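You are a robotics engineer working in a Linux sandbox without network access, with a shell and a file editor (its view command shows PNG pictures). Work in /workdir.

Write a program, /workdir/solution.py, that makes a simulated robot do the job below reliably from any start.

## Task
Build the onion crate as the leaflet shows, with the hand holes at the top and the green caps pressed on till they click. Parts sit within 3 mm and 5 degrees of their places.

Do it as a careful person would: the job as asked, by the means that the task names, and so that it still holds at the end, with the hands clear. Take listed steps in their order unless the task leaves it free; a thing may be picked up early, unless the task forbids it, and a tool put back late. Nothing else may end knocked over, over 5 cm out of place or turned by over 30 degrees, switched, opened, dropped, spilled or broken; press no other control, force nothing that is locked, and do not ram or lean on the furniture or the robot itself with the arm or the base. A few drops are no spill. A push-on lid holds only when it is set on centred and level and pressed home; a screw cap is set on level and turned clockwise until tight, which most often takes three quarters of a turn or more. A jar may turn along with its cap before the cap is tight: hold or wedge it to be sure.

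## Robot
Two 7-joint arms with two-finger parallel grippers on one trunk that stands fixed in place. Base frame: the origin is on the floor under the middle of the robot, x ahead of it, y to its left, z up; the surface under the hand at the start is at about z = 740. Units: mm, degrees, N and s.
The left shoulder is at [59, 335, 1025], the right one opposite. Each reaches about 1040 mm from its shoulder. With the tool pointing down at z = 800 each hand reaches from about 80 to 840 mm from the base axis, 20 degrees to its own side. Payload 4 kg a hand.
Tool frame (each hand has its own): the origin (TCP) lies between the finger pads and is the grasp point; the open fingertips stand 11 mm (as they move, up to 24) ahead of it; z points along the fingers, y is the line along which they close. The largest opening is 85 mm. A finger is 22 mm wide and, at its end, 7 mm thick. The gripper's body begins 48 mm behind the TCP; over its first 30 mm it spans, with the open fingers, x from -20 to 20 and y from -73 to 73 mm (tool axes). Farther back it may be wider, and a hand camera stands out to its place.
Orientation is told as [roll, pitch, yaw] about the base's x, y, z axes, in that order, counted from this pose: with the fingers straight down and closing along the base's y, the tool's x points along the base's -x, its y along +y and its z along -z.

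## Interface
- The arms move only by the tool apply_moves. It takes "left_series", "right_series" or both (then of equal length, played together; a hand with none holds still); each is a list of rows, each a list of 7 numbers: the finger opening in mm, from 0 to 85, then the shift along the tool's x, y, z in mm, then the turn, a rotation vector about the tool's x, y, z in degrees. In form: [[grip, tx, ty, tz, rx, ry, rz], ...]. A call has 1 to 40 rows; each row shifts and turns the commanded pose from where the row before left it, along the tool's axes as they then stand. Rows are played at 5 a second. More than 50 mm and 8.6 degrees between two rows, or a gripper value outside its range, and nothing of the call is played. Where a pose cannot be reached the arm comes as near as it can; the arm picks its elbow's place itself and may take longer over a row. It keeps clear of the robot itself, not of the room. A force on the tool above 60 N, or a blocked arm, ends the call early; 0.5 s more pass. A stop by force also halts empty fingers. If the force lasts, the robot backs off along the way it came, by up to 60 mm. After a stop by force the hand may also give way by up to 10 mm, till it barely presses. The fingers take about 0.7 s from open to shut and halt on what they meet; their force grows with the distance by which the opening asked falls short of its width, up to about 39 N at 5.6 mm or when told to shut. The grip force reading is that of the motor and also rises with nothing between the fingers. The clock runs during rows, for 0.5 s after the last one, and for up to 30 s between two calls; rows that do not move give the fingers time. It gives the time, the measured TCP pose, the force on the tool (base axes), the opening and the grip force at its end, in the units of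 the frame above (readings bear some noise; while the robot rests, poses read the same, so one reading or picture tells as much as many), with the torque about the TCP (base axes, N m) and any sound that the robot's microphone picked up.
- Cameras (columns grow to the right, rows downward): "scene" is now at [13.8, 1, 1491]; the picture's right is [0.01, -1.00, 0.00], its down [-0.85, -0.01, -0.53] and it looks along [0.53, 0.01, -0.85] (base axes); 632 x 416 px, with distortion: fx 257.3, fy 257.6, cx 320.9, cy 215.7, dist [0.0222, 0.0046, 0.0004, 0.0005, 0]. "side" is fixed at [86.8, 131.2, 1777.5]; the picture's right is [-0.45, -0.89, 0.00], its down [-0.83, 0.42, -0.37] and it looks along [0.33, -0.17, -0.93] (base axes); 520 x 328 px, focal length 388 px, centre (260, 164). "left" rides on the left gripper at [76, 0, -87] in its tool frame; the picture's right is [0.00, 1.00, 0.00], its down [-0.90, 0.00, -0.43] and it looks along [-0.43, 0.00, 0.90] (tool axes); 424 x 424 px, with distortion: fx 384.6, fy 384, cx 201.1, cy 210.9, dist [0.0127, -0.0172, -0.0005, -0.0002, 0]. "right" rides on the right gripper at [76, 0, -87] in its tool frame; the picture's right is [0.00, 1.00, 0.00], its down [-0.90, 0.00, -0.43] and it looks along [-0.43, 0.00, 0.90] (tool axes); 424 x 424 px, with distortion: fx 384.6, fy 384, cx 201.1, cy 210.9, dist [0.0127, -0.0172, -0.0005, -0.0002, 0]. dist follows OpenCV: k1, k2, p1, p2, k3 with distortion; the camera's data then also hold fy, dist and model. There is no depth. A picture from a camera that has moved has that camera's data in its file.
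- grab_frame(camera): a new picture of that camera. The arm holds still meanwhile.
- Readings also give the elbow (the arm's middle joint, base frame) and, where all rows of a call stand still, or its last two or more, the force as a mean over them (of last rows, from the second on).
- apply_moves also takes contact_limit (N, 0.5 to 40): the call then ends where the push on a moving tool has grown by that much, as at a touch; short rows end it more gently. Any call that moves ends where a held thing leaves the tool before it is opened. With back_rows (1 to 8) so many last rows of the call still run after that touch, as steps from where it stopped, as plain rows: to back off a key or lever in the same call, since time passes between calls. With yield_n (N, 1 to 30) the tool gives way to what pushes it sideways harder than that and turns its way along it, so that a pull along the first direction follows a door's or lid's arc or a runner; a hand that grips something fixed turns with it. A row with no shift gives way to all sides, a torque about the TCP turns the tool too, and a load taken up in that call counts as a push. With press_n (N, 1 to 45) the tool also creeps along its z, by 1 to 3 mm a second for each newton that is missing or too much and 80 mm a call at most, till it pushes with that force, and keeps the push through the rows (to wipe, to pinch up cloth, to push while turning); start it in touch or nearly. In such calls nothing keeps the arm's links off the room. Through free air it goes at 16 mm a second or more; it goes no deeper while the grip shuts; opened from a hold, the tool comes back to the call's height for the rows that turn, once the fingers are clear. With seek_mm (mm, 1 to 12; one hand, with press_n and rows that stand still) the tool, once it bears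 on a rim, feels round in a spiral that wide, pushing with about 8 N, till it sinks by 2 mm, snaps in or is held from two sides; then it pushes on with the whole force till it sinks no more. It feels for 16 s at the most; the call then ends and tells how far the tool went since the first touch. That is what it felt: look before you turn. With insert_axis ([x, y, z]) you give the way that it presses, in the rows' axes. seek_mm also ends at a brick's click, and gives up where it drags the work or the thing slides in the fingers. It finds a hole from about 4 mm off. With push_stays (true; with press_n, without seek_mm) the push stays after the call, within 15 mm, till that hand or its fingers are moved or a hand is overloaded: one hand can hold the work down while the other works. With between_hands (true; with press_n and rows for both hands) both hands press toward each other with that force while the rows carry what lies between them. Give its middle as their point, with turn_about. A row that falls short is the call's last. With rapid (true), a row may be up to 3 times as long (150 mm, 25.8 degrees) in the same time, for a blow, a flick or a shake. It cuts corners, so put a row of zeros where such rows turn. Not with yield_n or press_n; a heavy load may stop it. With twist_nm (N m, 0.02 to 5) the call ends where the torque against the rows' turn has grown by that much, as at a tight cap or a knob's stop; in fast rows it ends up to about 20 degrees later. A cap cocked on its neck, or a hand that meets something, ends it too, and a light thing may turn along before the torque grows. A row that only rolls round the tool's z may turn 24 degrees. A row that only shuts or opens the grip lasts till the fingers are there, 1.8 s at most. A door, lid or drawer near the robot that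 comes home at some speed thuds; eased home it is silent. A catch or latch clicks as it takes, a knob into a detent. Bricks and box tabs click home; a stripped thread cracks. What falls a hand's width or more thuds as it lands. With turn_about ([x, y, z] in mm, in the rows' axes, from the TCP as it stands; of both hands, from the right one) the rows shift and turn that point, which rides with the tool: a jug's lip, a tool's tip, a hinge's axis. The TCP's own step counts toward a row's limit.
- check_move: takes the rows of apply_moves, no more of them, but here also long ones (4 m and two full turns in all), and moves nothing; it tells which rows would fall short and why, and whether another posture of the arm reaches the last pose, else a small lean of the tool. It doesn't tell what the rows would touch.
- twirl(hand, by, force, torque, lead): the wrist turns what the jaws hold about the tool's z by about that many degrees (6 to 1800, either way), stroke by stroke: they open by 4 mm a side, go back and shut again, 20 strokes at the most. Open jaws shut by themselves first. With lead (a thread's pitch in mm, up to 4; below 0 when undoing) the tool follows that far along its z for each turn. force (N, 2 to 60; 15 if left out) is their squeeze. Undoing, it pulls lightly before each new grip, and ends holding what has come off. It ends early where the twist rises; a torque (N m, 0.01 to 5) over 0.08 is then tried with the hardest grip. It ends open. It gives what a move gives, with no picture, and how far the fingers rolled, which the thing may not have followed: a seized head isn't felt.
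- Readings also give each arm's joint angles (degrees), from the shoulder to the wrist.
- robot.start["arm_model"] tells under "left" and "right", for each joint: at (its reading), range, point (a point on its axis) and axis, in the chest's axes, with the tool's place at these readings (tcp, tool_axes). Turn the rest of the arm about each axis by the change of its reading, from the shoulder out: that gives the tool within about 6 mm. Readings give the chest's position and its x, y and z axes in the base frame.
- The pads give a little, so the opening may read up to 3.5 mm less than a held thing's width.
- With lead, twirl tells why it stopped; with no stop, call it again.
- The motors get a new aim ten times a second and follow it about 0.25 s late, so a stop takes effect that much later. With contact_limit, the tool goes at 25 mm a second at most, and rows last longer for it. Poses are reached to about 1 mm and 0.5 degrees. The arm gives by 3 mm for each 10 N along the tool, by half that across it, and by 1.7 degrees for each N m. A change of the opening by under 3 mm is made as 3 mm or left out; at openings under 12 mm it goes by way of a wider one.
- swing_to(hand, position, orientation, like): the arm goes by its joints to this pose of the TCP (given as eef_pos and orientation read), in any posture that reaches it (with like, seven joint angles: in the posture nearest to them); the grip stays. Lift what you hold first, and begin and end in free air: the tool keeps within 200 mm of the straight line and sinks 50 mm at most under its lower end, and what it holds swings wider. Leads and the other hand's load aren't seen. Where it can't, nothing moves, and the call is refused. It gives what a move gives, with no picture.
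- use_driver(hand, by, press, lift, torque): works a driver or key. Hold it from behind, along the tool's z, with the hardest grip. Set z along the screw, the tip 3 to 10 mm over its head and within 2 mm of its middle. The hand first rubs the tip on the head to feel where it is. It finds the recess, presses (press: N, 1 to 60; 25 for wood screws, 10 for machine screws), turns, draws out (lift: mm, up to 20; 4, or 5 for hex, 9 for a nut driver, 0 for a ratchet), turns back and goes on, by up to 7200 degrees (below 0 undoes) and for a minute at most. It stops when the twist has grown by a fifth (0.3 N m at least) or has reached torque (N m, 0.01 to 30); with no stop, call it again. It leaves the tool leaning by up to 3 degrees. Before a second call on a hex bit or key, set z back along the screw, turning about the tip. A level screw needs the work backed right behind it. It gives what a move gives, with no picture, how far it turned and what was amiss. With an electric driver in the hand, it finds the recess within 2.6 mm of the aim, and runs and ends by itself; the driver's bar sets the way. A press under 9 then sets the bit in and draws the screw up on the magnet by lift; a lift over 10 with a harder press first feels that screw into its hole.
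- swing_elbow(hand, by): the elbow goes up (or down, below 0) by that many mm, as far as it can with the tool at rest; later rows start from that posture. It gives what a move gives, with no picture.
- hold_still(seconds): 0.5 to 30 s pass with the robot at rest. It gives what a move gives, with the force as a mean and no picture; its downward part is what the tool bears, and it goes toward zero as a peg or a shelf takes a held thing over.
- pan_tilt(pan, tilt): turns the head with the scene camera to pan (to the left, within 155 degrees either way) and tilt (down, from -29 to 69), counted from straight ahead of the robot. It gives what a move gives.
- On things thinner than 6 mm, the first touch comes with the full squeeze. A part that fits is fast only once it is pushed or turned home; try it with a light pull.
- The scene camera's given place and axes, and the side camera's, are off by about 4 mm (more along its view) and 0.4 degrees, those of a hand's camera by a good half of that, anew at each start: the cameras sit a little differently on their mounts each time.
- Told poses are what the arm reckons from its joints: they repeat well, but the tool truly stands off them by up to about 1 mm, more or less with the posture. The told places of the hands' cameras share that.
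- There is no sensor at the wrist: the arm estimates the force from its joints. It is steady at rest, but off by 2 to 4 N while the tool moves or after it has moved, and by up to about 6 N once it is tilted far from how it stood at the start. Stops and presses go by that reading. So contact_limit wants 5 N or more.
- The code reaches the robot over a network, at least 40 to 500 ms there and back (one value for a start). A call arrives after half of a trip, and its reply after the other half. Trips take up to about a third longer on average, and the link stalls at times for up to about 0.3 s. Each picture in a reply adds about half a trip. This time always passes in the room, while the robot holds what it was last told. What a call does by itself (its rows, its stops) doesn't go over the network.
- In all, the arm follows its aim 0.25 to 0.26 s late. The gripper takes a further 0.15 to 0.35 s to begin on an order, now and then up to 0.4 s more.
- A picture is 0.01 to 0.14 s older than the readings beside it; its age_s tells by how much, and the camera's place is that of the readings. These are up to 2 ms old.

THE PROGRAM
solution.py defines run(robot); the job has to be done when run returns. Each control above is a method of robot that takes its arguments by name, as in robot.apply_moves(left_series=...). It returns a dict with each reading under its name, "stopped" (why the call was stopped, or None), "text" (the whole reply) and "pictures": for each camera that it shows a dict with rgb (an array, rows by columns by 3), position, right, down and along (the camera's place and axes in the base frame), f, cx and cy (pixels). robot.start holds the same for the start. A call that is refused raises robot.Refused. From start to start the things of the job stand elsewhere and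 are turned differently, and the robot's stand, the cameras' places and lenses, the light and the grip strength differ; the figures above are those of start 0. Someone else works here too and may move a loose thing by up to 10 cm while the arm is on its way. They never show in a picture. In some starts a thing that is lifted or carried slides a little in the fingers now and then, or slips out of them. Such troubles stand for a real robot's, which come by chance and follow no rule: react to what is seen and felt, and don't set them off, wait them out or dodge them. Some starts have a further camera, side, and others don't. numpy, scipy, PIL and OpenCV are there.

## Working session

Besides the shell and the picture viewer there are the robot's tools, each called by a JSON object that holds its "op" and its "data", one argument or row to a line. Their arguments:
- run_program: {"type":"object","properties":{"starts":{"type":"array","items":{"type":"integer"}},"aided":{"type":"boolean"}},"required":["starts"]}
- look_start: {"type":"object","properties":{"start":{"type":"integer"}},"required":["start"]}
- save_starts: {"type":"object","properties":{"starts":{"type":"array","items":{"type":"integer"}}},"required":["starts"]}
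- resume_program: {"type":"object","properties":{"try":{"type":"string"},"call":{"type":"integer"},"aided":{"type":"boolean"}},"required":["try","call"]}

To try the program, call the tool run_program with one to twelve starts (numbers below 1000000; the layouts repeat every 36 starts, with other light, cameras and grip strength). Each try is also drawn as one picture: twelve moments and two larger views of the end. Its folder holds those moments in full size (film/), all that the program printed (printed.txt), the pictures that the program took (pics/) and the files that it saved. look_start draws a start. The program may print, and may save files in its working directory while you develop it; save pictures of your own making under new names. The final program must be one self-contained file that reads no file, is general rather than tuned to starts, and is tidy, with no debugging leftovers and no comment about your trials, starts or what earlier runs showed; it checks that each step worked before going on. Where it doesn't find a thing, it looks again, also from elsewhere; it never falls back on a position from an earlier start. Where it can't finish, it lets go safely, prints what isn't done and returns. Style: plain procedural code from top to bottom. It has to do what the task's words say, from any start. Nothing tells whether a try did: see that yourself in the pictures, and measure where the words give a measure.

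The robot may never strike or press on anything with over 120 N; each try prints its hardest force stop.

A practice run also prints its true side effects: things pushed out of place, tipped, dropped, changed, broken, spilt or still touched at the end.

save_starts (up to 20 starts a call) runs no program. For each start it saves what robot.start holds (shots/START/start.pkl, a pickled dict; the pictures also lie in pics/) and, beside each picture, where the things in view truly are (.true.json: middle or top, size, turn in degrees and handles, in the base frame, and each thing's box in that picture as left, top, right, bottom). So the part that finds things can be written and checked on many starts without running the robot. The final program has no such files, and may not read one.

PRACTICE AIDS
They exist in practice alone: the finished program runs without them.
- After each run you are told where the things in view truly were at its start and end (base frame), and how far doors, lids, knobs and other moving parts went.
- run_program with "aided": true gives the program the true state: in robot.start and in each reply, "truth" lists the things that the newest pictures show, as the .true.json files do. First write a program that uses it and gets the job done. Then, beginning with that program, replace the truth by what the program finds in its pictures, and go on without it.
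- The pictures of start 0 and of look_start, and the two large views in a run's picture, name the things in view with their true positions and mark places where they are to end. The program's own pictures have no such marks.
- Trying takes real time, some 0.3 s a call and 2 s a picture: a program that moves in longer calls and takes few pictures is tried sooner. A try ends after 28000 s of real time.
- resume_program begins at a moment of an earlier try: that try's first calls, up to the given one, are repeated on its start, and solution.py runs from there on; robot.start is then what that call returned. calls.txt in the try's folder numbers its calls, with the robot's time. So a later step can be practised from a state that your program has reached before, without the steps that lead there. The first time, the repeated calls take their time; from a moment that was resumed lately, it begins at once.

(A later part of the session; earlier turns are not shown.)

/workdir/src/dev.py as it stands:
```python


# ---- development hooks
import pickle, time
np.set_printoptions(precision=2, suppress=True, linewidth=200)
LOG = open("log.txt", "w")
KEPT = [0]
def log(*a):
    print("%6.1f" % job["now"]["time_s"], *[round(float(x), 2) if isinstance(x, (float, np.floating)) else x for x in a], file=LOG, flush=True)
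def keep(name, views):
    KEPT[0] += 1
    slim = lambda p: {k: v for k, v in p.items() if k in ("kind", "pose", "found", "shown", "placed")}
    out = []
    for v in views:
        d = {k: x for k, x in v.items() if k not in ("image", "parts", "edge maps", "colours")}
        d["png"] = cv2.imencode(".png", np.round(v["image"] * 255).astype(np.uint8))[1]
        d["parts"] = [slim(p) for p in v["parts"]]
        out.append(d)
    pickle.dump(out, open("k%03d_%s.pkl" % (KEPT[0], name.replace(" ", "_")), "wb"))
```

```bash
cd /workdir && ls && wc -l src/*.py && ls runs/ && cat tools/build.sh
```

```text
__pycache__
pics
runs
shots
solution.py
src
start0
tools
view
  227 src/a_geo.py
  261 src/b_vis.py
  108 src/c_find.py
  236 src/d_move.py
   19 src/dev.py
  118 src/e_job.py
  398 src/f_build.py
   16 src/z_run.py
 1383 total
003_start0
004_start0
005_start0
006_start0
007_start0
008_start1
008_start11
008_start2
008_start3
008_start7
008_start8
009_start0
009_start19
010_start0
011_start25
011_start7
012_start0
012_start6
012_start7
#!/bin/bash
# build.sh [final]
cd /workdir
if [ "$1" = final ]; then cat src/[a-z]_*.py | grep -v '#DEV' > solution.py; else cat src/[a-z]_*.py src/dev.py $2 > solution.py; fi
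python3 -m py_compile solution.py && wc -l solution.py
```

```bash
cd /workdir && cat src/a_geo.py src/b_vis.py
```

```text
"""Build the onion crate: posts, end boards, slats, top rails and caps, in the leaflet's order.

Every part is located by fitting its known edges to the camera pictures. One hand carries a part
while the other watches it, so that the part's seat in the fingers is measured just before it is
put in. Poses are 4 x 4 matrices in the base frame; units are mm, degrees and N.
"""
import itertools

import cv2
import numpy as np
from numpy.linalg import inv, norm
from scipy.spatial import cKDTree
from scipy.spatial.transform import Rotation

# ---------------------------------------------------------------- poses

UP = np.array([0.0, 0.0, 1.0])
FINGERS_DOWN = np.diag([-1.0, 1.0, -1.0])


def frame(position=(0, 0, 0), turn=(0, 0, 0)):
    """A pose from a position and a rotation vector."""
    pose = np.eye(4)
    pose[:3, :3] = Rotation.from_rotvec(np.array(turn, float), degrees=True).as_matrix()
    pose[:3, 3] = position
    return pose


def level(x, y, z, yaw=0.0):
    return frame((x, y, z), (0, 0, yaw))


def from_axes(position, axes):
    pose = np.eye(4)
    u, _, v = np.linalg.svd(np.array(axes, float).T)
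    pose[:3, :3] = u @ v
    pose[:3, 3] = position
    return pose


def step_of(pose):
    """The shift and the rotation vector of a pose, as six numbers."""
    return np.r_[pose[:3, 3], Rotation.from_matrix(pose[:3, :3]).as_rotvec(degrees=True)]


def stepped(pose, step):
    return pose @ frame(step[:3], step[3:])


def shifted(pose, by):
    return frame(by) @ pose


def apply(pose, points):
    return np.asarray(points, float) @ pose[:3, :3].T + pose[:3, 3]


def yaw_of(pose):
    return np.degrees(np.arctan2(pose[1, 0], pose[0, 0]))


def angle_between(a, b):
    return np.degrees(np.arccos(np.clip(np.dot(a, b) / norm(a) / norm(b), -1, 1)))


def wrap(angle):
    return (angle + 180) % 360 - 180


def unit(v):
    return v / np.maximum(norm(v, axis=-1, keepdims=True), 1e-9)


# ---------------------------------------------------------------- the parts and the hands

TABLE = 740.0
MAT = TABLE + 8
TENON = 15.7
POST_HEIGHT = 103.0
PIN_HEIGHT = 21.3
BEVEL = 0.15
CORNERS = [(105, 65), (-105, 65), (-105, -65), (105, -65)]
CAP_PROFILE = [(8.3, 0.0), (11.2, 5.5), (12.0, 11.5), (10.8, 17.5), (6.3, 23.0)]


def loop(points):
    return list(zip(points, points[1:] + points[:1]))


def rectangle(x, y, half_x, half_y, z):
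    return loop([(x + a * half_x, y + b * half_y, z) for a, b in ((-1, -1), (1, -1), (1, 1), (-1, 1))])


def circle(x, y, radius, z):
    return loop([(x + radius * np.cos(a), y + radius * np.sin(a), z) for a in np.arange(16) * np.pi / 8])


def prism(outline, axis, low, high, ridges):
    """The edges of an outline drawn out along an axis; ridges are its sharp corners."""
    near = [np.insert(np.array(p, float), axis, low + BEVEL) for p in outline]
    far = [np.insert(np.array(p, float), axis, high - BEVEL) for p in outline]
    return loop(near) + loop(far) + [(near[i], far[i]) for i in ridges]


def block(x0, x1, y0, y1, z0, z1):
    outline = [(x0 + BEVEL, y0 + BEVEL), (x1 - BEVEL, y0 + BEVEL), (x1 - BEVEL, y1 - BEVEL), (x0 + BEVEL, y1 - BEVEL)]
    return prism(outline, 2, z0, z1, range(4))


def along_edges(edges, spacing, trim):
    """Points along edges, with each one's direction and the number of its edge."""
    points, directions, numbers = [], [], []
    for number, (a, b) in enumerate(np.array(edges, float)):
        length = norm(b - a)
        margin = min(trim, length / 2)
        steps = np.linspace(margin, length - margin, int((length - 2 * margin) / spacing) + 1)
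        points.append(a + np.outer(steps, (b - a) / length))
        directions.append(np.tile((b - a) / length, (len(steps), 1)))
        numbers.append(np.full(len(steps), number))
    return np.vstack(points), np.vstack(directions), np.concatenate(numbers)


def shape(edges, boxes, bounds=None):
    """What is known of a kind of part: edges to look for, and boxes that hide or obstruct."""
    boxes = np.array(boxes, float)
    bounds = boxes if bounds is None else np.array(bounds, float)
    wire = along_edges(sum((block(*box) for box in bounds), []), 4.0, 0.0)[0]
    return {"edges": along_edges(edges, 2.0, 1.3), "boxes": boxes, "bounds": bounds, "wire": wire,
            "middle": (wire.min(0) + wire.max(0)) / 2}


def board_shape():
    box = (-122, 122, -82, 82, -18, 0)
    sockets = sum((rectangle(x, y, 7.2, 7.2, 0) for x, y in CORNERS), [])
    return shape(block(*box) + sockets, [box])


def post_shape():
    """The origin is at the shoulder above the tenon; the grooves face +x and +y."""
    h, w, g = POST_HEIGHT, 12 - BEVEL, 3.85
    outline = [(-w, -w), (w, -w), (w, -g), (6, -g), (6, g), (w, g), (w, w), (g, w), (g, 6), (-g, 6), (-g, w), (-w, w)]
    tenon = (-7, 7, -7, 7, -TENON, 1)
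    edges = prism(outline, 2, 0, h, (0, 1, 2, 5, 6, 7, 10, 11)) + block(*tenon)
    boxes = [(-12, 6, -12, 6, 0, h), (-12, 12, -12, -g, 0, h), (-12, -g, -12, 12, 0, h), (g, 12, g, 12, 0, h),
             tenon, (-3.6, 3.6, -3.6, 3.6, h - 1, h + PIN_HEIGHT)]
    return shape(edges, boxes, [(-12, 12, -12, 12, 0, h), tenon, (-4, 4, -4, 4, h, h + PIN_HEIGHT)])


def end_shape():
    x, top = 58.5 - BEVEL, 102 - BEVEL
    edges = prism([(-x, BEVEL), (x, BEVEL), (x, top), (-x, top)], 1, -3.5, 3.5, range(4))
    edges += [((-22, y, z), (22, y, z)) for y in (-3.35, 3.35) for z in (66, 86)]
    boxes = [(-58.5, 58.5, -3.5, 3.5, 0, 66), (-58.5, 58.5, -3.5, 3.5, 86, 102),
             (-58.5, -29, -3.5, 3.5, 0, 102), (29, 58.5, -3.5, 3.5, 0, 102)]
    return shape(edges, boxes, [(-58.5, 58.5, -3.5, 3.5, 0, 102)])


def slat_shape():
    quarter = [(98.35, 15.0), (96.5, 16.85), (76.5, 16.85), (68.5, 13.35)]
    half = quarter + [(-x, z) for x, z in quarter[::-1]]
    outline = [(x, 17 + z) for x, z in half] + [(-x, 17 - z) for x, z in half]
    boxes = [(-98.5, 98.5, -3.5, 3.5, 3.5, 30.5), (-98, -75, -3.5, 3.5, 0, 34), (75, 98, -3.5, 3.5, 0, 34)]
    return shape(prism(outline, 1, -3.5, 3.5, (0, 7, 8, 15)), boxes, [(-98.5, 98.5, -3.5, 3.5, 0, 34)])


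def rail_shape():
    box = (-120, 120, -13, 13, 0, 10)
    holes = sum((circle(x, 0, 4.35, z) for x in (-105, 105) for z in (0, 10)), [])
    return shape(block(*box) + holes, [box])


def cap_shape():
    return shape(circle(0, 0, 4.3, 0), [(-9, 9, -9, 9, 0, 23)], [(-11, 11, -11, 11, 0, 23)])


def fixture(*boxes):
    return shape(block(*boxes[0]), boxes)


SHAPES = {
    "board": board_shape(), "post": post_shape(), "end board": end_shape(), "slat": slat_shape(),
    "rail": rail_shape(), "cap": cap_shape(),
    "left mat": fixture((-31, 290, -140, 140, -8, 0),
                        *[(38 * i - 8, 38 * i + 8, y - 8, y + 8, 0, 12) for i in range(6) for y in (-85, 85)],
                        (205, 290, -72, -60, 0, 8), (205, 290, 60, 72, 0, 8)),
    "right mat": fixture((-130, 190, -140, 140, -8, 0), (-20, 20, -116, 116, 0, 17),
                         (72, 88, -50, 50, 0, 10), (137, 153, -50, 50, 0, 10)),
    "leaflet": fixture((0, 4, -211, 211, 0, 302)),
}

# Where the parts lie ready, in the frame of their mat.
LAID_OUT = {
    "left mat": [("slat", level(38 * i, 0, 0, 90)) for i in range(6)]
    + [("rail", level(x, 0, 8, 90)) for x in (222, 270)],
    "right mat": [("post", level(0, y, 2 + TENON, -90)) for y in (96, 32, -32, -96)]
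    + [("end board", level(x, 0, 0, 90)) for x in (80, 145)],
}

LEAFLET_LEAN = frame(turn=(0, 28, 0))
CAMERA_ON_TOOL = from_axes((75.7, 0, -86.55), [(0, 1, 0), (-0.9026, 0, -0.4305), (-0.4305, 0, 0.9026)])


def fingertip(gap):
    """How far the fingertips stand ahead of the TCP."""
    return 24 - 13 * (gap / 85) ** 2


def hand_boxes(gap):
    """The gripper as boxes in the tool frame: first the fingers, then its body, camera and wrist."""
    tip, y = fingertip(gap), gap / 2
    finger = [(-11, 11, y, y + 7, tip - 38, tip), (-11, 11, y, y + 14, tip - 38, tip - 4),
              (-14, 14, y + 10, y + 21, tip - 40, tip - 26), (-19, 19, y, y + 31, -48, tip - 37),
              (-19, 19, y, min(73, y + 43), -48, tip - 55)]
    mirrored = [(x0, x1, -y1, -y0, z0, z1) for x0, x1, y0, y1, z0, z1 in finger]
    body = [(-20, 20, -73, 73, -95, -48), (-40, 40, -45, 45, -150, -78), (-57, -28, -25, 25, -128, -79),
            (40, 104, -22, 22, -125, -79), (-48, 75, -48, 48, -230, -145), (-50, 50, -50, 50, -360, -230)]
    return np.array(finger + mirrored + body, float)


def new_part(kind, pose):
    return {"kind": kind, "pose": pose}


def middle_of(part):
    return apply(part["pose"], SHAPES[part["kind"]]["middle"])


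# ---------------------------------------------------------------- pictures

def make_view(camera, picture, correction, parts, hands):
    """A picture with its camera's pose; hands are the grippers in it, as (pose, boxes)."""
    told = from_axes(picture["position"], [picture["right"], picture["down"], picture["along"]])
    image = cv2.GaussianBlur(picture["rgb"].astype(np.float32) / 255, (0, 0), 0.7)
    noise = float(np.median(norm(image[:, 2:] - image[:, :-2], axis=2)))
    return {"camera": camera, "told": told, "pose": told @ correction, "image": image, "noise": noise,
            "focal": np.array([picture["f"], picture.get("fy", picture["f"])]),
            "centre": np.array([picture["cx"], picture["cy"]]),
            "dist": np.array(picture.get("dist", np.zeros(5)), float), "parts": parts, "hands": hands}


def project(view, points):
    """The pixels of points in the base frame."""
    local = (points - view["pose"][:3, 3]) @ view["pose"][:3, :3]
    flat = local[..., :2] / np.maximum(local[..., 2:], 1e-3)
    x, y = flat[..., 0], flat[..., 1]
    k1, k2, p1, p2, k3 = view["dist"]
    r = np.minimum(x * x + y * y, 2.5)
    gain = 1 + r * (k1 + r * (k2 + r * k3))
    bent = np.stack([x * gain + 2 * p1 * x * y + p2 * (r + 2 * x * x),
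                     y * gain + p1 * (r + 2 * y * y) + 2 * p2 * x * y], -1)
    return bent * view["focal"] + view["centre"]


def ray_of(view, pixel):
    (fx, fy), (cx, cy) = view["focal"], view["centre"]
    matrix = np.array([[fx, 0, cx], [0, fy, cy], [0, 0, 1]])
    flat = cv2.undistortPoints(np.array(pixel, float).reshape(-1, 1, 2), matrix, view["dist"])[:, 0]
    rays = unit(np.c_[flat, np.ones(len(flat))] @ view["pose"][:3, :3].T)
    return rays.reshape(np.shape(pixel)[:-1] + (3,))


def at_height(view, pixel, z):
    """Where the rays through pixels meet a level plane."""
    ray = ray_of(view, pixel)
    return view["pose"][:3, 3] + ray * (z - view["pose"][2, 3]) / np.minimum(ray[..., 2:], -1e-3)


def in_picture(view, pixels, margin=5):
    height, width = view["image"].shape[:2]
    return ((pixels >= margin) & (pixels <= np.array([width, height]) - 1 - margin)).all(-1)


def lookup(image, pixels):
    """Interpolated image values at an array of pixels."""
    flat = np.clip(pixels, -9, 9999).reshape(-1, 2).astype(np.float32)
    padded = np.resize(flat, (len(flat) // 1000 + 1, 1000, 2))
    values = cv2.remap(image, padded, None, cv2.INTER_LINEAR, borderMode=cv2.BORDER_REPLICATE)
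    return values.reshape((-1,) + image.shape[2:])[:len(flat)].reshape(pixels.shape[:-1] + image.shape[2:])


def unhidden(view, points):
    """Which points the camera sees past the known parts and the grippers."""
    eye = view["pose"][:3, 3]
    solids = [(p["pose"], SHAPES[p["kind"]]["boxes"], -0.45) for p in view["parts"]]
    solids += [(pose, boxes, 1.2) for pose, boxes in view["hands"]]
    seen = np.ones(len(points), bool)
    for pose, boxes, margin in solids:
        back = inv(pose)
        start = apply(back, eye)
        way = apply(back, points[seen]) - start
        way[np.abs(way) < 1e-6] = 1e-6
        a = (boxes[:, None, 0::2] - margin - start) / way
        b = (boxes[:, None, 1::2] + margin - start) / way
        enter, leave = np.minimum(a, b).max(2), np.maximum(a, b).min(2)
        seen[seen] = ~((enter < leave) & (enter > 0) & (enter < 1)).any(0)
    return seen


def cap_outline(eye):
    """The outline of a cap as it is seen from a point in its own frame."""
    angles = np.arange(48) * np.pi / 24
    rings = np.array([(r * np.cos(a), r * np.sin(a), z) for r, z in CAP_PROFILE for a in angles])
    sight = unit(np.array([0, 0, 11.5]) - eye)
    across = np.linalg.svd(sight[None])[2][1:]
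    flat = (rings - eye) @ across.T / ((rings - eye) @ sight)[:, None]
    rim = rings[cv2.convexHull(flat.astype(np.float32), returnPoints=False)[:, 0]]
    points, directions, _ = along_edges(loop(list(rim)), 1.5, 0.75)
    return points, directions


def edge_points(view, part):
    """A part's edge points in its own frame, with the outlines of its round pieces."""
    points, directions, numbers = SHAPES[part["kind"]]["edges"]
    eye = apply(inv(part["pose"]), view["pose"][:3, 3])
    if part["kind"] == "post":
        side = unit(np.cross(eye, UP)) * 4.0
        pin = [(s * side + UP * (POST_HEIGHT + 1), s * side + UP * (POST_HEIGHT + PIN_HEIGHT - 3)) for s in (-1, 1)]
        more, ways, extra = along_edges(pin, 1.5, 0.5)
        return np.vstack([points, more]), np.vstack([directions, ways]), np.r_[numbers, 500 + extra]
    if part["kind"] == "cap":
        more, ways = cap_outline(eye)
        return np.vstack([points, more]), np.vstack([directions, ways]), np.r_[numbers, np.full(len(more), 500)]
    return points, directions, numbers


def visible_edges(view, parts):
    """For each part, its edge points that can be seen, and told apart from other edges."""
    found = []
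    for index, part in enumerate(parts):
        local, directions, numbers = edge_points(view, part)
        points = apply(part["pose"], local)
        ahead = (points - view["pose"][:3, 3]) @ view["pose"][:3, 2] > 20
        keep = ahead & in_picture(view, project(view, points))
        keep[keep] = unhidden(view, points[keep])
        found.append((np.full(keep.sum(), index), numbers[keep], local[keep], points[keep],
                      directions[keep] @ part["pose"][:3, :3].T))
    owner, number, local, points, directions = (np.concatenate(column) for column in zip(*found))
    pixels = project(view, points)
    tangent = project(view, points + 0.1 * directions) - pixels
    scale = norm(tangent, axis=1) * 10
    tangent = unit(tangent)
    normal = np.stack([-tangent[:, 1], tangent[:, 0]], 1)
    keep = scale > 0.08
    if len(pixels):
        i, j = cKDTree(pixels).query_pairs(4.5, output_type="ndarray").T
        apart = np.abs(((pixels[i] - pixels[j]) * normal[i]).sum(1))
        rivals = ((owner[i] != owner[j]) | (number[i] != number[j])) & (apart > 0.9) & (apart < 3.0)
        rivals &= np.abs((tangent[i] * tangent[j]).sum(1)) > 0.96
        keep[i[rivals]] = keep[j[rivals]] = False
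    return {"owner": owner[keep], "local": local[keep], "number": number[keep], "points": points[keep], "pixels": pixels[keep],
            "tangent": tangent[keep], "normal": normal[keep], "weight": np.minimum(scale[keep] / 1.5, 1)}


def match_edges(view, edges, reach):
    """How far across each edge point the picture shows an edge, and how sure that is."""
    across = np.arange(-reach - 1.25, reach + 1.3, 0.25)
    along = np.arange(-2.0, 2.1)
    pixels = (edges["pixels"][:, None, None] + across[:, None, None] * edges["normal"][:, None, None]
              + along[:, None] * edges["tangent"][:, None, None])
    profile = lookup(view["image"], pixels).mean(2)
    slope = norm(profile[:, 8:] - profile[:, :-8], axis=2)
    across = across[5:-5]
    left, middle, right = slope[:, :-2], slope[:, 1:-1], slope[:, 2:]
    merit = middle * ((middle >= left) & (middle > right)) * np.exp(-(across / reach) ** 2)
    pick = (np.arange(len(merit)), merit.argmax(1))
    bend = np.minimum(left[pick] - 2 * middle[pick] + right[pick], -1e-9)
    offset = across[pick[1]] + 0.125 * np.clip((left[pick] - right[pick]) / bend, -1, 1)
    floor = 0.012 + 1.2 * view["noise"]
    sure = np.clip((middle[pick] - floor) / (2 * floor), 0, 1) * (merit[pick] > 0)
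    return offset, sure


def pixel_motion(view, points, about):
    """How the pixels of points move with the six numbers of a step of the frame that carries them."""
    axes = about[:3, :3].T
    arms = points - about[:3, 3]
    motion = [np.broadcast_to(axis, points.shape) for axis in axes]
    motion += [np.radians(np.cross(axis, arms)) for axis in axes]
    here = project(view, points)
    return np.stack([(project(view, points + 0.01 * m) - here) * 100 for m in motion], 2)


def body(members, about, spread):
    """Parts, or views, that a fit may move as one; spread tells how far each of six ways."""
    return {"members": members, "about": about, "spread": np.array(spread, float) + 1e-4,
            "step": np.zeros(6), "start": [m["pose"] for m in members]}


def move_body(b, step):
    b["step"] = step
    change = frame(step[:3], step[3:])
    for member, start in zip(b["members"], b["start"]):
        member["pose"] = start @ change if b["about"] is None else b["about"] @ change @ inv(b["about"]) @ start


def fit(views, bodies, fixed=(), reaches=(5, 3.5, 2.5, 2.5)):
    """Move the bodies till the edges of their parts lie on those in the pictures.

    A body of views (about is None) corrects their cameras. Each body gets its remaining
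    uncertainty as "doubt", and each part the share of its edges that was found as "found".
    """
    parts = [m for b in bodies if b["about"] is not None for m in b["members"]] + list(fixed)
    spread = np.concatenate([b["spread"] for b in bodies])
    for reach in reaches:
        rows, offsets, weights, shares, owners = [], [], [], [], []
        for view in views:
            edges = visible_edges(view, parts)
            offset, sure = match_edges(view, edges, reach)
            row = np.zeros((len(offset), 6 * len(bodies)))
            for k, b in enumerate(bodies):
                if b["about"] is None:
                    moved = -np.full(len(offset), float(any(m is view for m in b["members"])))
                    about = view["pose"]
                else:
                    moved = np.array([any(m is p for m in b["members"]) for p in parts], float)[edges["owner"]]
                    about = stepped(b["about"], b["step"])
                motion = pixel_motion(view, edges["points"], about)
                row[:, 6 * k:6 * k + 6] = np.einsum("ni,nij->nj", edges["normal"], motion) * moved[:, None]
            rows.append(row), offsets.append(offset), weights.append(sure * edges["weight"])
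            shares.append(edges["weight"]), owners.append(edges["owner"])
        row, offset, weight, share, owner = (np.concatenate(c) for c in (rows, offsets, weights, shares, owners))
        so_far = np.concatenate([b["step"] for b in bodies])
        change = np.zeros(len(spread))
        for tolerance in reach * np.array([0.6, 0.45, 0.3, 0.25, 0.25]):
            miss = offset - row @ change
            trust = weight / (1 + (miss / tolerance) ** 2) ** 2
            normal = (row.T * trust) @ row + np.diag(spread ** -2)
            change = np.linalg.solve(normal, (row.T * trust) @ offset - so_far / spread ** 2)
        for k, b in enumerate(bodies):
            move_body(b, (so_far + change)[6 * k:6 * k + 6])
    doubt = np.sqrt(np.diag(inv(normal)))
    hit = (np.abs(offset - row @ change) < 1.0) & (weight > 0.1 * share)
    for k, b in enumerate(bodies):
        b["doubt"] = doubt[6 * k:6 * k + 6]
    for k, part in enumerate(parts):
        part["shown"] = share[owner == k].sum()
        part["found"] = (share * hit)[owner == k].sum() / max(part["shown"], 10)


def edge_maps(view):
    """The strength of the picture's edges for each of eight directions, from 0 to 1."""
    if "edge maps" not in view:
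        gx = cv2.Sobel(view["image"], cv2.CV_32F, 1, 0) / 4
        gy = cv2.Sobel(view["image"], cv2.CV_32F, 0, 1) / 4
        total = np.sqrt((gx * gx + gy * gy).sum(2)) + 1e-6
        strength = np.maximum(total - 1.5 * view["noise"], 0)
        strength /= strength + 0.07
        view["edge maps"] = [strength * (norm(gx * np.cos(a) + gy * np.sin(a), axis=2) / total) ** 6
                             for a in np.arange(8, dtype=np.float32) * np.float32(np.pi / 8)]
    return view["edge maps"]


def search(views, b, spans, grain=3.0):
    """Try a grid of steps of a body, within spans each way, and move it to the best one."""
    about = stepped(b["about"], b["step"])
    seen = []
    for view in views:
        edges = visible_edges(view, b["members"])
        every = len(edges["owner"]) // 220 + 1
        edges = {key: value[::every] for key, value in edges.items()}
        if len(edges["owner"]) > 5:
            seen.append((view, edges, pixel_motion(view, edges["points"], about), every))
    if not seen:
        return 0.0
    speed = np.max([np.percentile(norm(motion, axis=1), 85, axis=0) for _, _, motion, _ in seen], axis=0)
    counts = np.ceil(np.array(spans) * speed / grain)
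    while np.prod(2 * counts + 1) > 30000:
        grain *= 1.15
        counts = np.ceil(np.array(spans) * speed / grain)
    grid = np.array(list(itertools.product(*[np.linspace(-s, s, 2 * int(n) + 1) for s, n in zip(spans, counts)])))
    turns = Rotation.from_rotvec(grid[:, 3:], degrees=True).as_matrix().astype(np.float32)
    score, total = np.zeros(len(grid)), 0.0
    for view, edges, _, every in seen:
        local = apply(inv(about), edges["points"]).astype(np.float32)
        sector = np.round(np.arctan2(edges["normal"][:, 1], edges["normal"][:, 0]) * 8 / np.pi).astype(int) % 8
        width = 2 * int(grain / 2) + 1
        for k in np.unique(sector):
            spread_out = cv2.GaussianBlur(cv2.dilate(edge_maps(view)[k], np.ones((width, width))), (0, 0), grain / 3)
            moved = np.einsum("gij,nj->gni", turns, local[sector == k]) + grid[:, None, :3]
            pixels = project(view, apply(about, moved))
            score += every * (lookup(spread_out, pixels) * in_picture(view, pixels, 1)) @ edges["weight"][sector == k]
        total += every * edges["weight"].sum()
    nearness = 1 - 0.04 * norm(grid / (np.array(spans) + 1e-6), axis=1)
    best = (score * nearness).argmax()
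    move_body(b, step_of(inv(b["about"]) @ stepped(about, grid[best])))
    return score[best] / total
```

```bash
cd /workdir && cat src/c_find.py src/d_move.py
```

```text
# ---------------------------------------------------------------- finding things by colour

def colour_maps(view):
    """How much each pixel looks like wood, the pale table, a dark mat or a green cap."""
    if "colours" not in view:
        height, width = view["image"].shape[:2]
        pixels = np.stack(np.meshgrid(np.arange(0, width, 6), np.arange(0, height, 6)), -1).reshape(-1, 2)
        places = at_height(view, pixels, TABLE)
        ahead = (places[:, 0] > 150) & (places[:, 0] < 900) & (np.abs(places[:, 1]) < 600)
        colours = lookup(view["image"], pixels[ahead] if ahead.sum() > 200 else pixels)
        white = np.median(colours[colours[:, 2] >= np.percentile(colours[:, 2], 75)], axis=0)
        red, green, blue = np.moveaxis(view["image"] / white, 2, 0)
        wood = np.clip(((red - blue) / (red + blue + 0.1) - 0.05) / 0.08, 0, 1)
        bright = np.clip(((red + green + blue) / 3 - 0.5) / 0.2, 0, 1)
        view["colours"] = {"wood": wood, "pale": (1 - wood) * bright, "dark": (1 - wood) * (1 - bright),
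                           "green": (green - np.maximum(red, blue)) / (green + 0.08)}
    return view["colours"]


def ring(box, margin, spacing=30.0):
    """Points round the top of a box, that far outside its edge."""
    x0, x1, y0, y1, _, z = box
    outline = rectangle((x0 + x1) / 2, (y0 + y1) / 2, (x1 - x0) / 2 + margin, (y1 - y0) / 2 + margin, z)
    return along_edges(outline, spacing, 5.0)[0]


def colour_marks(kind):
    """Points in a thing's frame, and the colour that is to be seen at them."""
    box = SHAPES[kind]["boxes"][0]
    if kind == "leaflet":
        pictures = [(9, 79, -152, -49, 0), (25, 72, 66, 140, 0)]
        upright = LEAFLET_LEAN @ frame(turn=(0, -90, 0))
        return [(colour, apply(upright, np.vstack([ring((*p[:4], 0, 0), margin, 15.0) for p in pictures])))
                for colour, margin in (("wood", -9), ("pale", 18))]
    if kind == "board":
        return [("wood", np.vstack([ring(box, -7), ring(box, -50)])), ("pale", ring(box, 14))]
    wood = [apply(pose, SHAPES[name]["middle"] + along) for name, pose in LAID_OUT[kind]
            for along in np.outer((-0.7, 0, 0.7), np.eye(3)[2 if name == "post" else 0])
            * np.ptp(SHAPES[name]["wire"], axis=0) / 2]
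    return [("dark", ring(box, -7)), ("pale", ring(box, 12)), ("wood", np.array(wood))]


def find_by_colour(view, kind, z, low, high):
    """The level pose, between two corners (x, y, yaw), at which a thing's colours match best."""
    maps, marks = colour_maps(view), colour_marks(kind)
    for step in (np.array([14.0, 14.0, 9.0]), np.array([3.0, 3.0, 1.5])):
        xs, ys, yaws = (np.arange(a, b + s / 2, s) for a, b, s in zip(low, high, step))
        places = np.array([(x, y, z) for x in xs for y in ys], np.float32)
        blurred = {colour: cv2.GaussianBlur(maps[colour], (0, 0), step[0] / 9) for colour, _ in marks}
        scores = np.array([np.mean([lookup(blurred[colour], project(view, places[:, None] + apply(
            level(0, 0, 0, yaw), points))).mean(1) for colour, points in marks], axis=0) for yaw in yaws])
        turn, place = np.nonzero(scores >= scores.max() - (0.02 if step[0] < 5 else 0))
        best = np.c_[places[place, :2], yaws[turn]].mean(0)
        low, high = best - 1.3 * step, best + 1.3 * step
    return level(best[0], best[1], z, best[2]), scores.max()


def floor_at(point):
    """The height of the mat or the table under a point."""
    for mat in (job["left mat"], job["right mat"]):
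        box = SHAPES[mat["kind"]]["boxes"][:1]
        if distance_to_boxes(apply(inv(mat["pose"]), [(point[0], point[1], MAT)]), box) < 0.5:
            return MAT
    return TABLE


def green_spots(view):
    """The middles of the caps that lie on the table or on a mat in a picture."""
    xs, ys = np.arange(120.0, 950, 2.5), np.arange(-700.0, 700, 2.5)
    grid = np.stack([*np.meshgrid(xs, ys, indexing="ij"), np.full((len(xs), len(ys)), TABLE + 15)], -1)
    pixels = project(view, grid)
    ahead = (grid - view["pose"][:3, 3]) @ view["pose"][:3, 2] > 20
    green = np.clip(lookup(colour_maps(view)["green"], pixels) / 0.12, 0, 1) * in_picture(view, pixels, 1) * ahead
    green = cv2.GaussianBlur(green.astype(np.float32), (0, 0), 2.6)
    peaks = (green > 0.42) & (green == cv2.dilate(green, np.ones((11, 11))))
    spots = []
    for pixel, point in zip(pixels[peaks], grid[peaks]):
        spot = at_height(view, pixel, floor_at(point) + 11.5)
        x, y, _ = apply(inv(job["leaflet"]["pose"]), point)
        if (x < 0 or abs(y) > 330) and all(norm(spot - other) > 15 for other in spots):
            spots.append(spot)
    return spots


def cap_pose(middle, axis):
    """The pose of a cap with this middle and axis; its y axis is level."""
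    pose = level(*middle, np.degrees(np.arctan2(axis[1], axis[0]))) @ frame(turn=(0, angle_between(axis, UP), 0))
    return pose @ frame(-SHAPES["cap"]["middle"])


def cap_axis(views, middle):
    """Which way a cap's top points: away from its dark hole, or up if no picture shows the hole."""
    count = np.arange(900) + 0.5
    z, angle = 1 - count / 450, count * np.pi * (3 - np.sqrt(5))
    ways = np.c_[np.sqrt(1 - z * z) * np.cos(angle), np.sqrt(1 - z * z) * np.sin(angle), z]
    u = unit(np.cross(ways, UP))
    spokes = np.stack([np.cos(a) * u + np.sin(a) * np.cross(ways, u) for a in np.arange(10) * np.pi / 5], 1)
    mouths = middle + 11.5 * ways[:, None]
    score = np.zeros(len(ways))
    for view in views:
        facing = ways @ unit(view["pose"][:3, 3] - middle)
        if in_picture(view, project(view, middle), 25) and unhidden(view, np.array([middle + 13 * UP]))[0]:
            hole, face = (lookup(view["image"][..., 1], project(view, mouths + r * spokes)) for r in (2.0, 6.3))
            score += np.clip(1 - hole.mean(1) / (np.sort(face, axis=1)[:, 2] + 0.01), 0, 1) ** 2 * (facing > 0.25)
    log("   hole", np.sqrt(score.max()), ways[score.argmax()])  #DEV
    return -unit((score[:, None] * ways)[score > 0.8 * score.max()].sum(0)) if score.max() > 0.3 ** 2 else UP


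# ---------------------------------------------------------------- moving

OTHER = {"left": "right", "right": "left"}
SIDE = {"left": 1, "right": -1}
SAFE_HEIGHT = TABLE + 168
HOME_JOINTS = {"left": [-13, 31, -50, 81, 24, 79, 90], "right": [2, 21, -38, 83, 13, 80, 90]}

job = {}


def tool_pose(position, yaw=0.0, lean=(0, 0)):
    """A tool pose that points down, leant about its level axes and then turned by yaw."""
    pose = level(*position, yaw) @ frame(turn=(*lean, 0))
    pose[:3, :3] = pose[:3, :3] @ FINGERS_DOWN
    return pose


def yaw_and_lean(pose):
    x, y, z, w = Rotation.from_matrix(pose[:3, :3] @ FINGERS_DOWN).as_quat()
    yaw = np.degrees(2 * np.arctan2(z, w))
    rest = level(0, 0, 0, -yaw)[:3, :3] @ pose[:3, :3] @ FINGERS_DOWN
    return yaw, Rotation.from_matrix(rest).as_rotvec(degrees=True)[:2]


def measured(hand):
    pose = frame(job["now"][hand + "_eef_pos"])
    pose[:3, :3] = Rotation.from_euler("xyz", job["now"][hand + "_orientation"], degrees=True).as_matrix() @ FINGERS_DOWN
    return pose


def opening(hand):
    return job["now"][hand + "_finger_gap"]


def posture(hand, pose):
    """The arm's wrist and elbow for a tool pose, its last joint's angle, and how near its limits it is."""
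    shoulder = job[hand]["shoulder"]
    wrist = pose[:3, 3] - 310 * pose[:3, 2]
    span = norm(wrist - shoulder)
    way = (wrist - shoulder) / span
    along = min((421 ** 2 - 314 ** 2 + span ** 2) / (2 * span), 421)
    outward = unit(np.array([-way[1], way[0], 0]))
    raised = UP / norm(way[:2]) - way * way[2] / norm(way[:2])
    elbow = shoulder + along * way + np.sqrt(421 ** 2 - along ** 2) * (0.97 * raised + 0.24 * SIDE[hand] * outward)
    forearm = unit(wrist - elbow) @ pose[:3, :3]
    pitch, roll = np.degrees(np.arccos(forearm[2])), np.degrees(np.arctan2(forearm[1], forearm[0]))
    over = np.array([(span - 680) / 45, (280 - span) / 33, (pitch - 98) / 16, (35 - pitch) / 20, (abs(roll) - 135) / 25])
    return {"wrist": wrist, "elbow": elbow, "roll": roll, "strain": max(over.max(), 0)}


def arms_apart(hand, pose, other_pose):
    """About how much room there is between the two arms with their tools at these poses."""
    arms = []
    for name, tool in ((hand, pose), (OTHER[hand], other_pose)):
        arm = posture(name, tool)
        arms.append(np.vstack([apply(tool, [(0, 0, -20), (55, 0, -100), (0, 0, -90), (10, 0, -200)]),
                               np.linspace(arm["wrist"], arm["elbow"], 5)]))
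    return norm(arms[0][:, None] - arms[1], axis=2).min() - 130


def box_corners(boxes):
    return np.array([corner for box in boxes for corner in itertools.product(*box.reshape(3, 2))])


def underside(hand, grip=None):
    """Points in the tool frame that tell how low the hand and what it holds reach."""
    points = box_corners(hand_boxes(opening(hand) if grip is None else grip))
    part = job[hand]["holds"]
    if part is None:
        return points
    return np.vstack([points, apply(job[hand]["in hand"], box_corners(SHAPES[part["kind"]]["bounds"]))])


def raised(pose, points):
    """The pose, lifted as far as needed to keep these points above everything on the table."""
    return shifted(pose, UP * max(SAFE_HEIGHT - apply(pose, points)[:, 2].min(), 0))


def over_the_top(hand, start, goal, points):
    """Poses from start to goal at a safe height, turning the way round that the wrist allows."""
    a, b = raised(start, points), raised(goal, points)
    (yaw_a, lean_a), (yaw_b, lean_b) = yaw_and_lean(a), yaw_and_lean(b)
    short = wrap(yaw_b - yaw_a)
    paths = []
    for turn in (short, short - np.copysign(360, short)):
        count = int(max(norm(b[:3, 3] - a[:3, 3]) / 45, np.hypot(turn, norm(lean_b - lean_a)) / 8)) + 1
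        paths.append([raised(tool_pose(a[:3, 3] + t * (b[:3, 3] - a[:3, 3]), yaw_a + t * turn,
                                       lean_a + t * (lean_b - lean_a)), points) for t in np.linspace(0, 1, count + 1)])
    jumps = [np.abs(np.diff([posture(hand, pose)["roll"] for pose in path])).max() > 180 for path in paths]
    return paths[int(jumps[0] and not jumps[1])]


def rows_through(start, poses, grip, stride=48.0, turn=8.4):
    """Rows that lead from a pose through the given ones in straight lines."""
    rows = []
    for pose in poses:
        step = step_of(inv(start) @ pose)
        count = int(np.ceil(max(norm(step[:3]) / stride, norm(step[3:]) / turn) - 1e-3))
        for k in range(count):
            shift = frame(turn=-step[3:] * k / count)[:3, :3] @ step[:3] / count
            rows.append([float(v) for v in (grip, *shift, *step[3:] / count)])
        start = pose if count else start
    return rows


def can_reach(hand, poses):
    """Whether the arm can pass through these poses from where it is."""
    rows = rows_through(job[hand]["aim"], poses, job[hand]["grip"], 1000, 90)
    reply = job["robot"].check_move(**{hand + "_series": rows}) if rows else {}
    if reply.get(hand + " hand would fall short"): log("   check", hand, len(rows), reply.get(hand + " hand would fall short")[:110])  #DEV
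    return not reply.get(hand + " hand would fall short")


def move(hand, poses, stride=48.0, rest=0, **options):
    """Move through poses and then rest for some rows. Returns why it was stopped, or None."""
    state = job[hand]
    rows = rows_through(state["aim"], poses, state["grip"], stride) + [[float(state["grip"])] + [0.0] * 6] * rest
    lag = measured(hand)[:3, 3] - state["aim"][:3, 3]
    for first in range(0, len(rows), 40):
        job["now"] = job["robot"].apply_moves(**{hand + "_series": rows[first:first + 40]}, **options)
        trail = [state["aim"]]
        for row in rows[first:first + 40]:
            trail.append(stepped(trail[-1], np.array(row[1:])))
        state["aim"] = trail[-1]
        for key in set(job["now"]) - set(job["robot"].start) - {"left_mean force", "right_mean force", "left joints allow a turn about the tool's z of", "right joints allow a turn about the tool's z of"}: log("   NEW", key, job["now"][key])  #DEV
        if job["now"]["stopped"] and "as much as was asked" not in job["now"]["stopped"]: log("   STOP", job["now"]["stopped"])  #DEV
        if job["now"]["stopped"]:
            state["aim"] = point_on_trail(trail, shifted(measured(hand), -lag))
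        off = step_of(inv(state["aim"]) @ measured(hand))
        if norm(off[:3]) > 8 or norm(off[3:]) > 2.5:
            log("   resync", hand, off, job["now"]["stopped"], job["now"].get(hand + " hand fell short"), [k for k in job["now"] if "short" in k])  #DEV
            state["aim"] = measured(hand)
            return job["now"]["stopped"] or "fell short"
        if job["now"]["stopped"]:
            return job["now"]["stopped"]
    return None


def point_on_trail(trail, pose):
    """The pose on a trail of poses that is nearest to the given one."""
    between = [stepped(a, t * step_of(inv(a) @ b)) for a, b in zip(trail, trail[1:]) for t in np.linspace(0, 1, 21)]
    return min(between, key=lambda p: norm(p[:3, 3] - pose[:3, 3]) + 60 * norm(p[:3, :3] - pose[:3, :3]))


def set_grip(hand, grip):
    job[hand]["grip"] = grip
    return move(hand, [], rest=4)


def move_by(hand, shift, **options):
    return move(hand, [shifted(job[hand]["aim"], shift)], **options)


def travel(hand, goal, rest=0):
    return move(hand, over_the_top(hand, job[hand]["aim"], goal, underside(hand)) + [goal], rest=rest)


def clearance(pose, grip, things):
    """How near the hand at a pose comes to the table and to these things."""
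    boxes = hand_boxes(grip)
    corners = apply(pose, box_corners(boxes))
    room = corners[:, 2].min() - TABLE
    for thing in things:
        form = SHAPES[thing["kind"]]
        if norm(middle_of(thing) - pose[:3, 3]) < 450:
            wire = apply(inv(pose) @ thing["pose"], form["wire"])
            room = min(room, distance_to_boxes(wire, boxes),
                       distance_to_boxes(apply(inv(thing["pose"]), corners), form["bounds"]))
    return room


def distance_to_boxes(points, boxes):
    outside = np.maximum(boxes[:, None, 0::2] - points, points - boxes[:, None, 1::2])
    return np.sqrt((np.maximum(outside, 0) ** 2).sum(2).min())


# ---------------------------------------------------------------- looking

def look(camera):
    """A new picture. A hand's picture also tells where its tool, and so what it holds, truly is."""
    picture = job["robot"].grab_frame(camera=camera)["pictures"][camera]
    view = make_view(camera, picture, job[camera]["correction"] if camera in OTHER else np.eye(4), job["things"], [])
    for hand in OTHER:
        boxes = hand_boxes(opening(hand))
        if hand == camera:
            view["tool"] = view["told"] @ inv(CAMERA_ON_TOOL)
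            view["hands"].append((view["tool"], boxes[:10]))
        else:
            view["hands"].append((measured(hand), boxes))
    return view


def aimed_at(target, distance, yaw, lean):
    """The tool pose that puts the target in the middle of its camera's picture."""
    camera = tool_pose((0, 0, 0), yaw, lean) @ CAMERA_ON_TOOL
    return tool_pose(target - distance * camera[:3, 2] - camera[:3, 3], yaw, lean)


def go_to_view(hand, target, distance, misfit, others=None):
    """Bring a hand's camera to a good place to see a target from; misfit rates a line of sight."""
    others = [job[OTHER[hand]]["aim"]] if others is None else others
    points = underside(hand)
    here = posture(hand, job[hand]["aim"])["roll"]
    camera = job[hand]["aim"] @ CAMERA_ON_TOOL
    sight = target - camera[:3, 3]
    choices = []
    if angle_between(sight, camera[:3, 2]) < 11 and norm(sight) > distance - 50:
        choices.append((misfit(unit(sight)) + abs(norm(sight) - distance) / 100, job[hand]["aim"]))
    for yaw, lean_x, lean_y in itertools.product(range(0, 360, 15), (-36, -18, 0, 18, 36), (-45, -30, -15, 0, 15, 30)):
        for farther in (0, 70, 140):
            pose = aimed_at(target, distance + farther, yaw, (lean_x, lean_y))
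            arm = posture(hand, pose)
            if arm["strain"] < 0.8 and apply(pose, points)[:, 2].min() > SAFE_HEIGHT - 2:
                cost = misfit((pose @ CAMERA_ON_TOOL)[:3, 2]) + farther / 100 + 2 * arm["strain"] ** 2
                cost += np.hypot(lean_x, lean_y) / 100 + abs(arm["roll"] - here) / 400
                choices.append((cost + norm(pose[:3, 3] - job[hand]["aim"][:3, 3]) / 1000, pose))
    tries = 0
    for _, pose in sorted(choices, key=lambda choice: choice[0]):
        if min(arms_apart(hand, pose, other) for other in others) > 50 and clearance(pose, 85, [job["leaflet"]]) > 30:
            if can_reach(hand, thinned(over_the_top(hand, job[hand]["aim"], pose, points))):
                return travel(hand, pose, rest=2) is None
            tries += 1
            if tries == 8:
                break
    return False


def thinned(path):
    return path[:-1:4] + path[-1:]


def park(hand):
    """Out to the hand's own side, clear of the scene camera's view and of the other arm."""
    return travel(hand, tool_pose((400, SIDE[hand] * 520, TABLE + 330), SIDE[hand] * 90))
```

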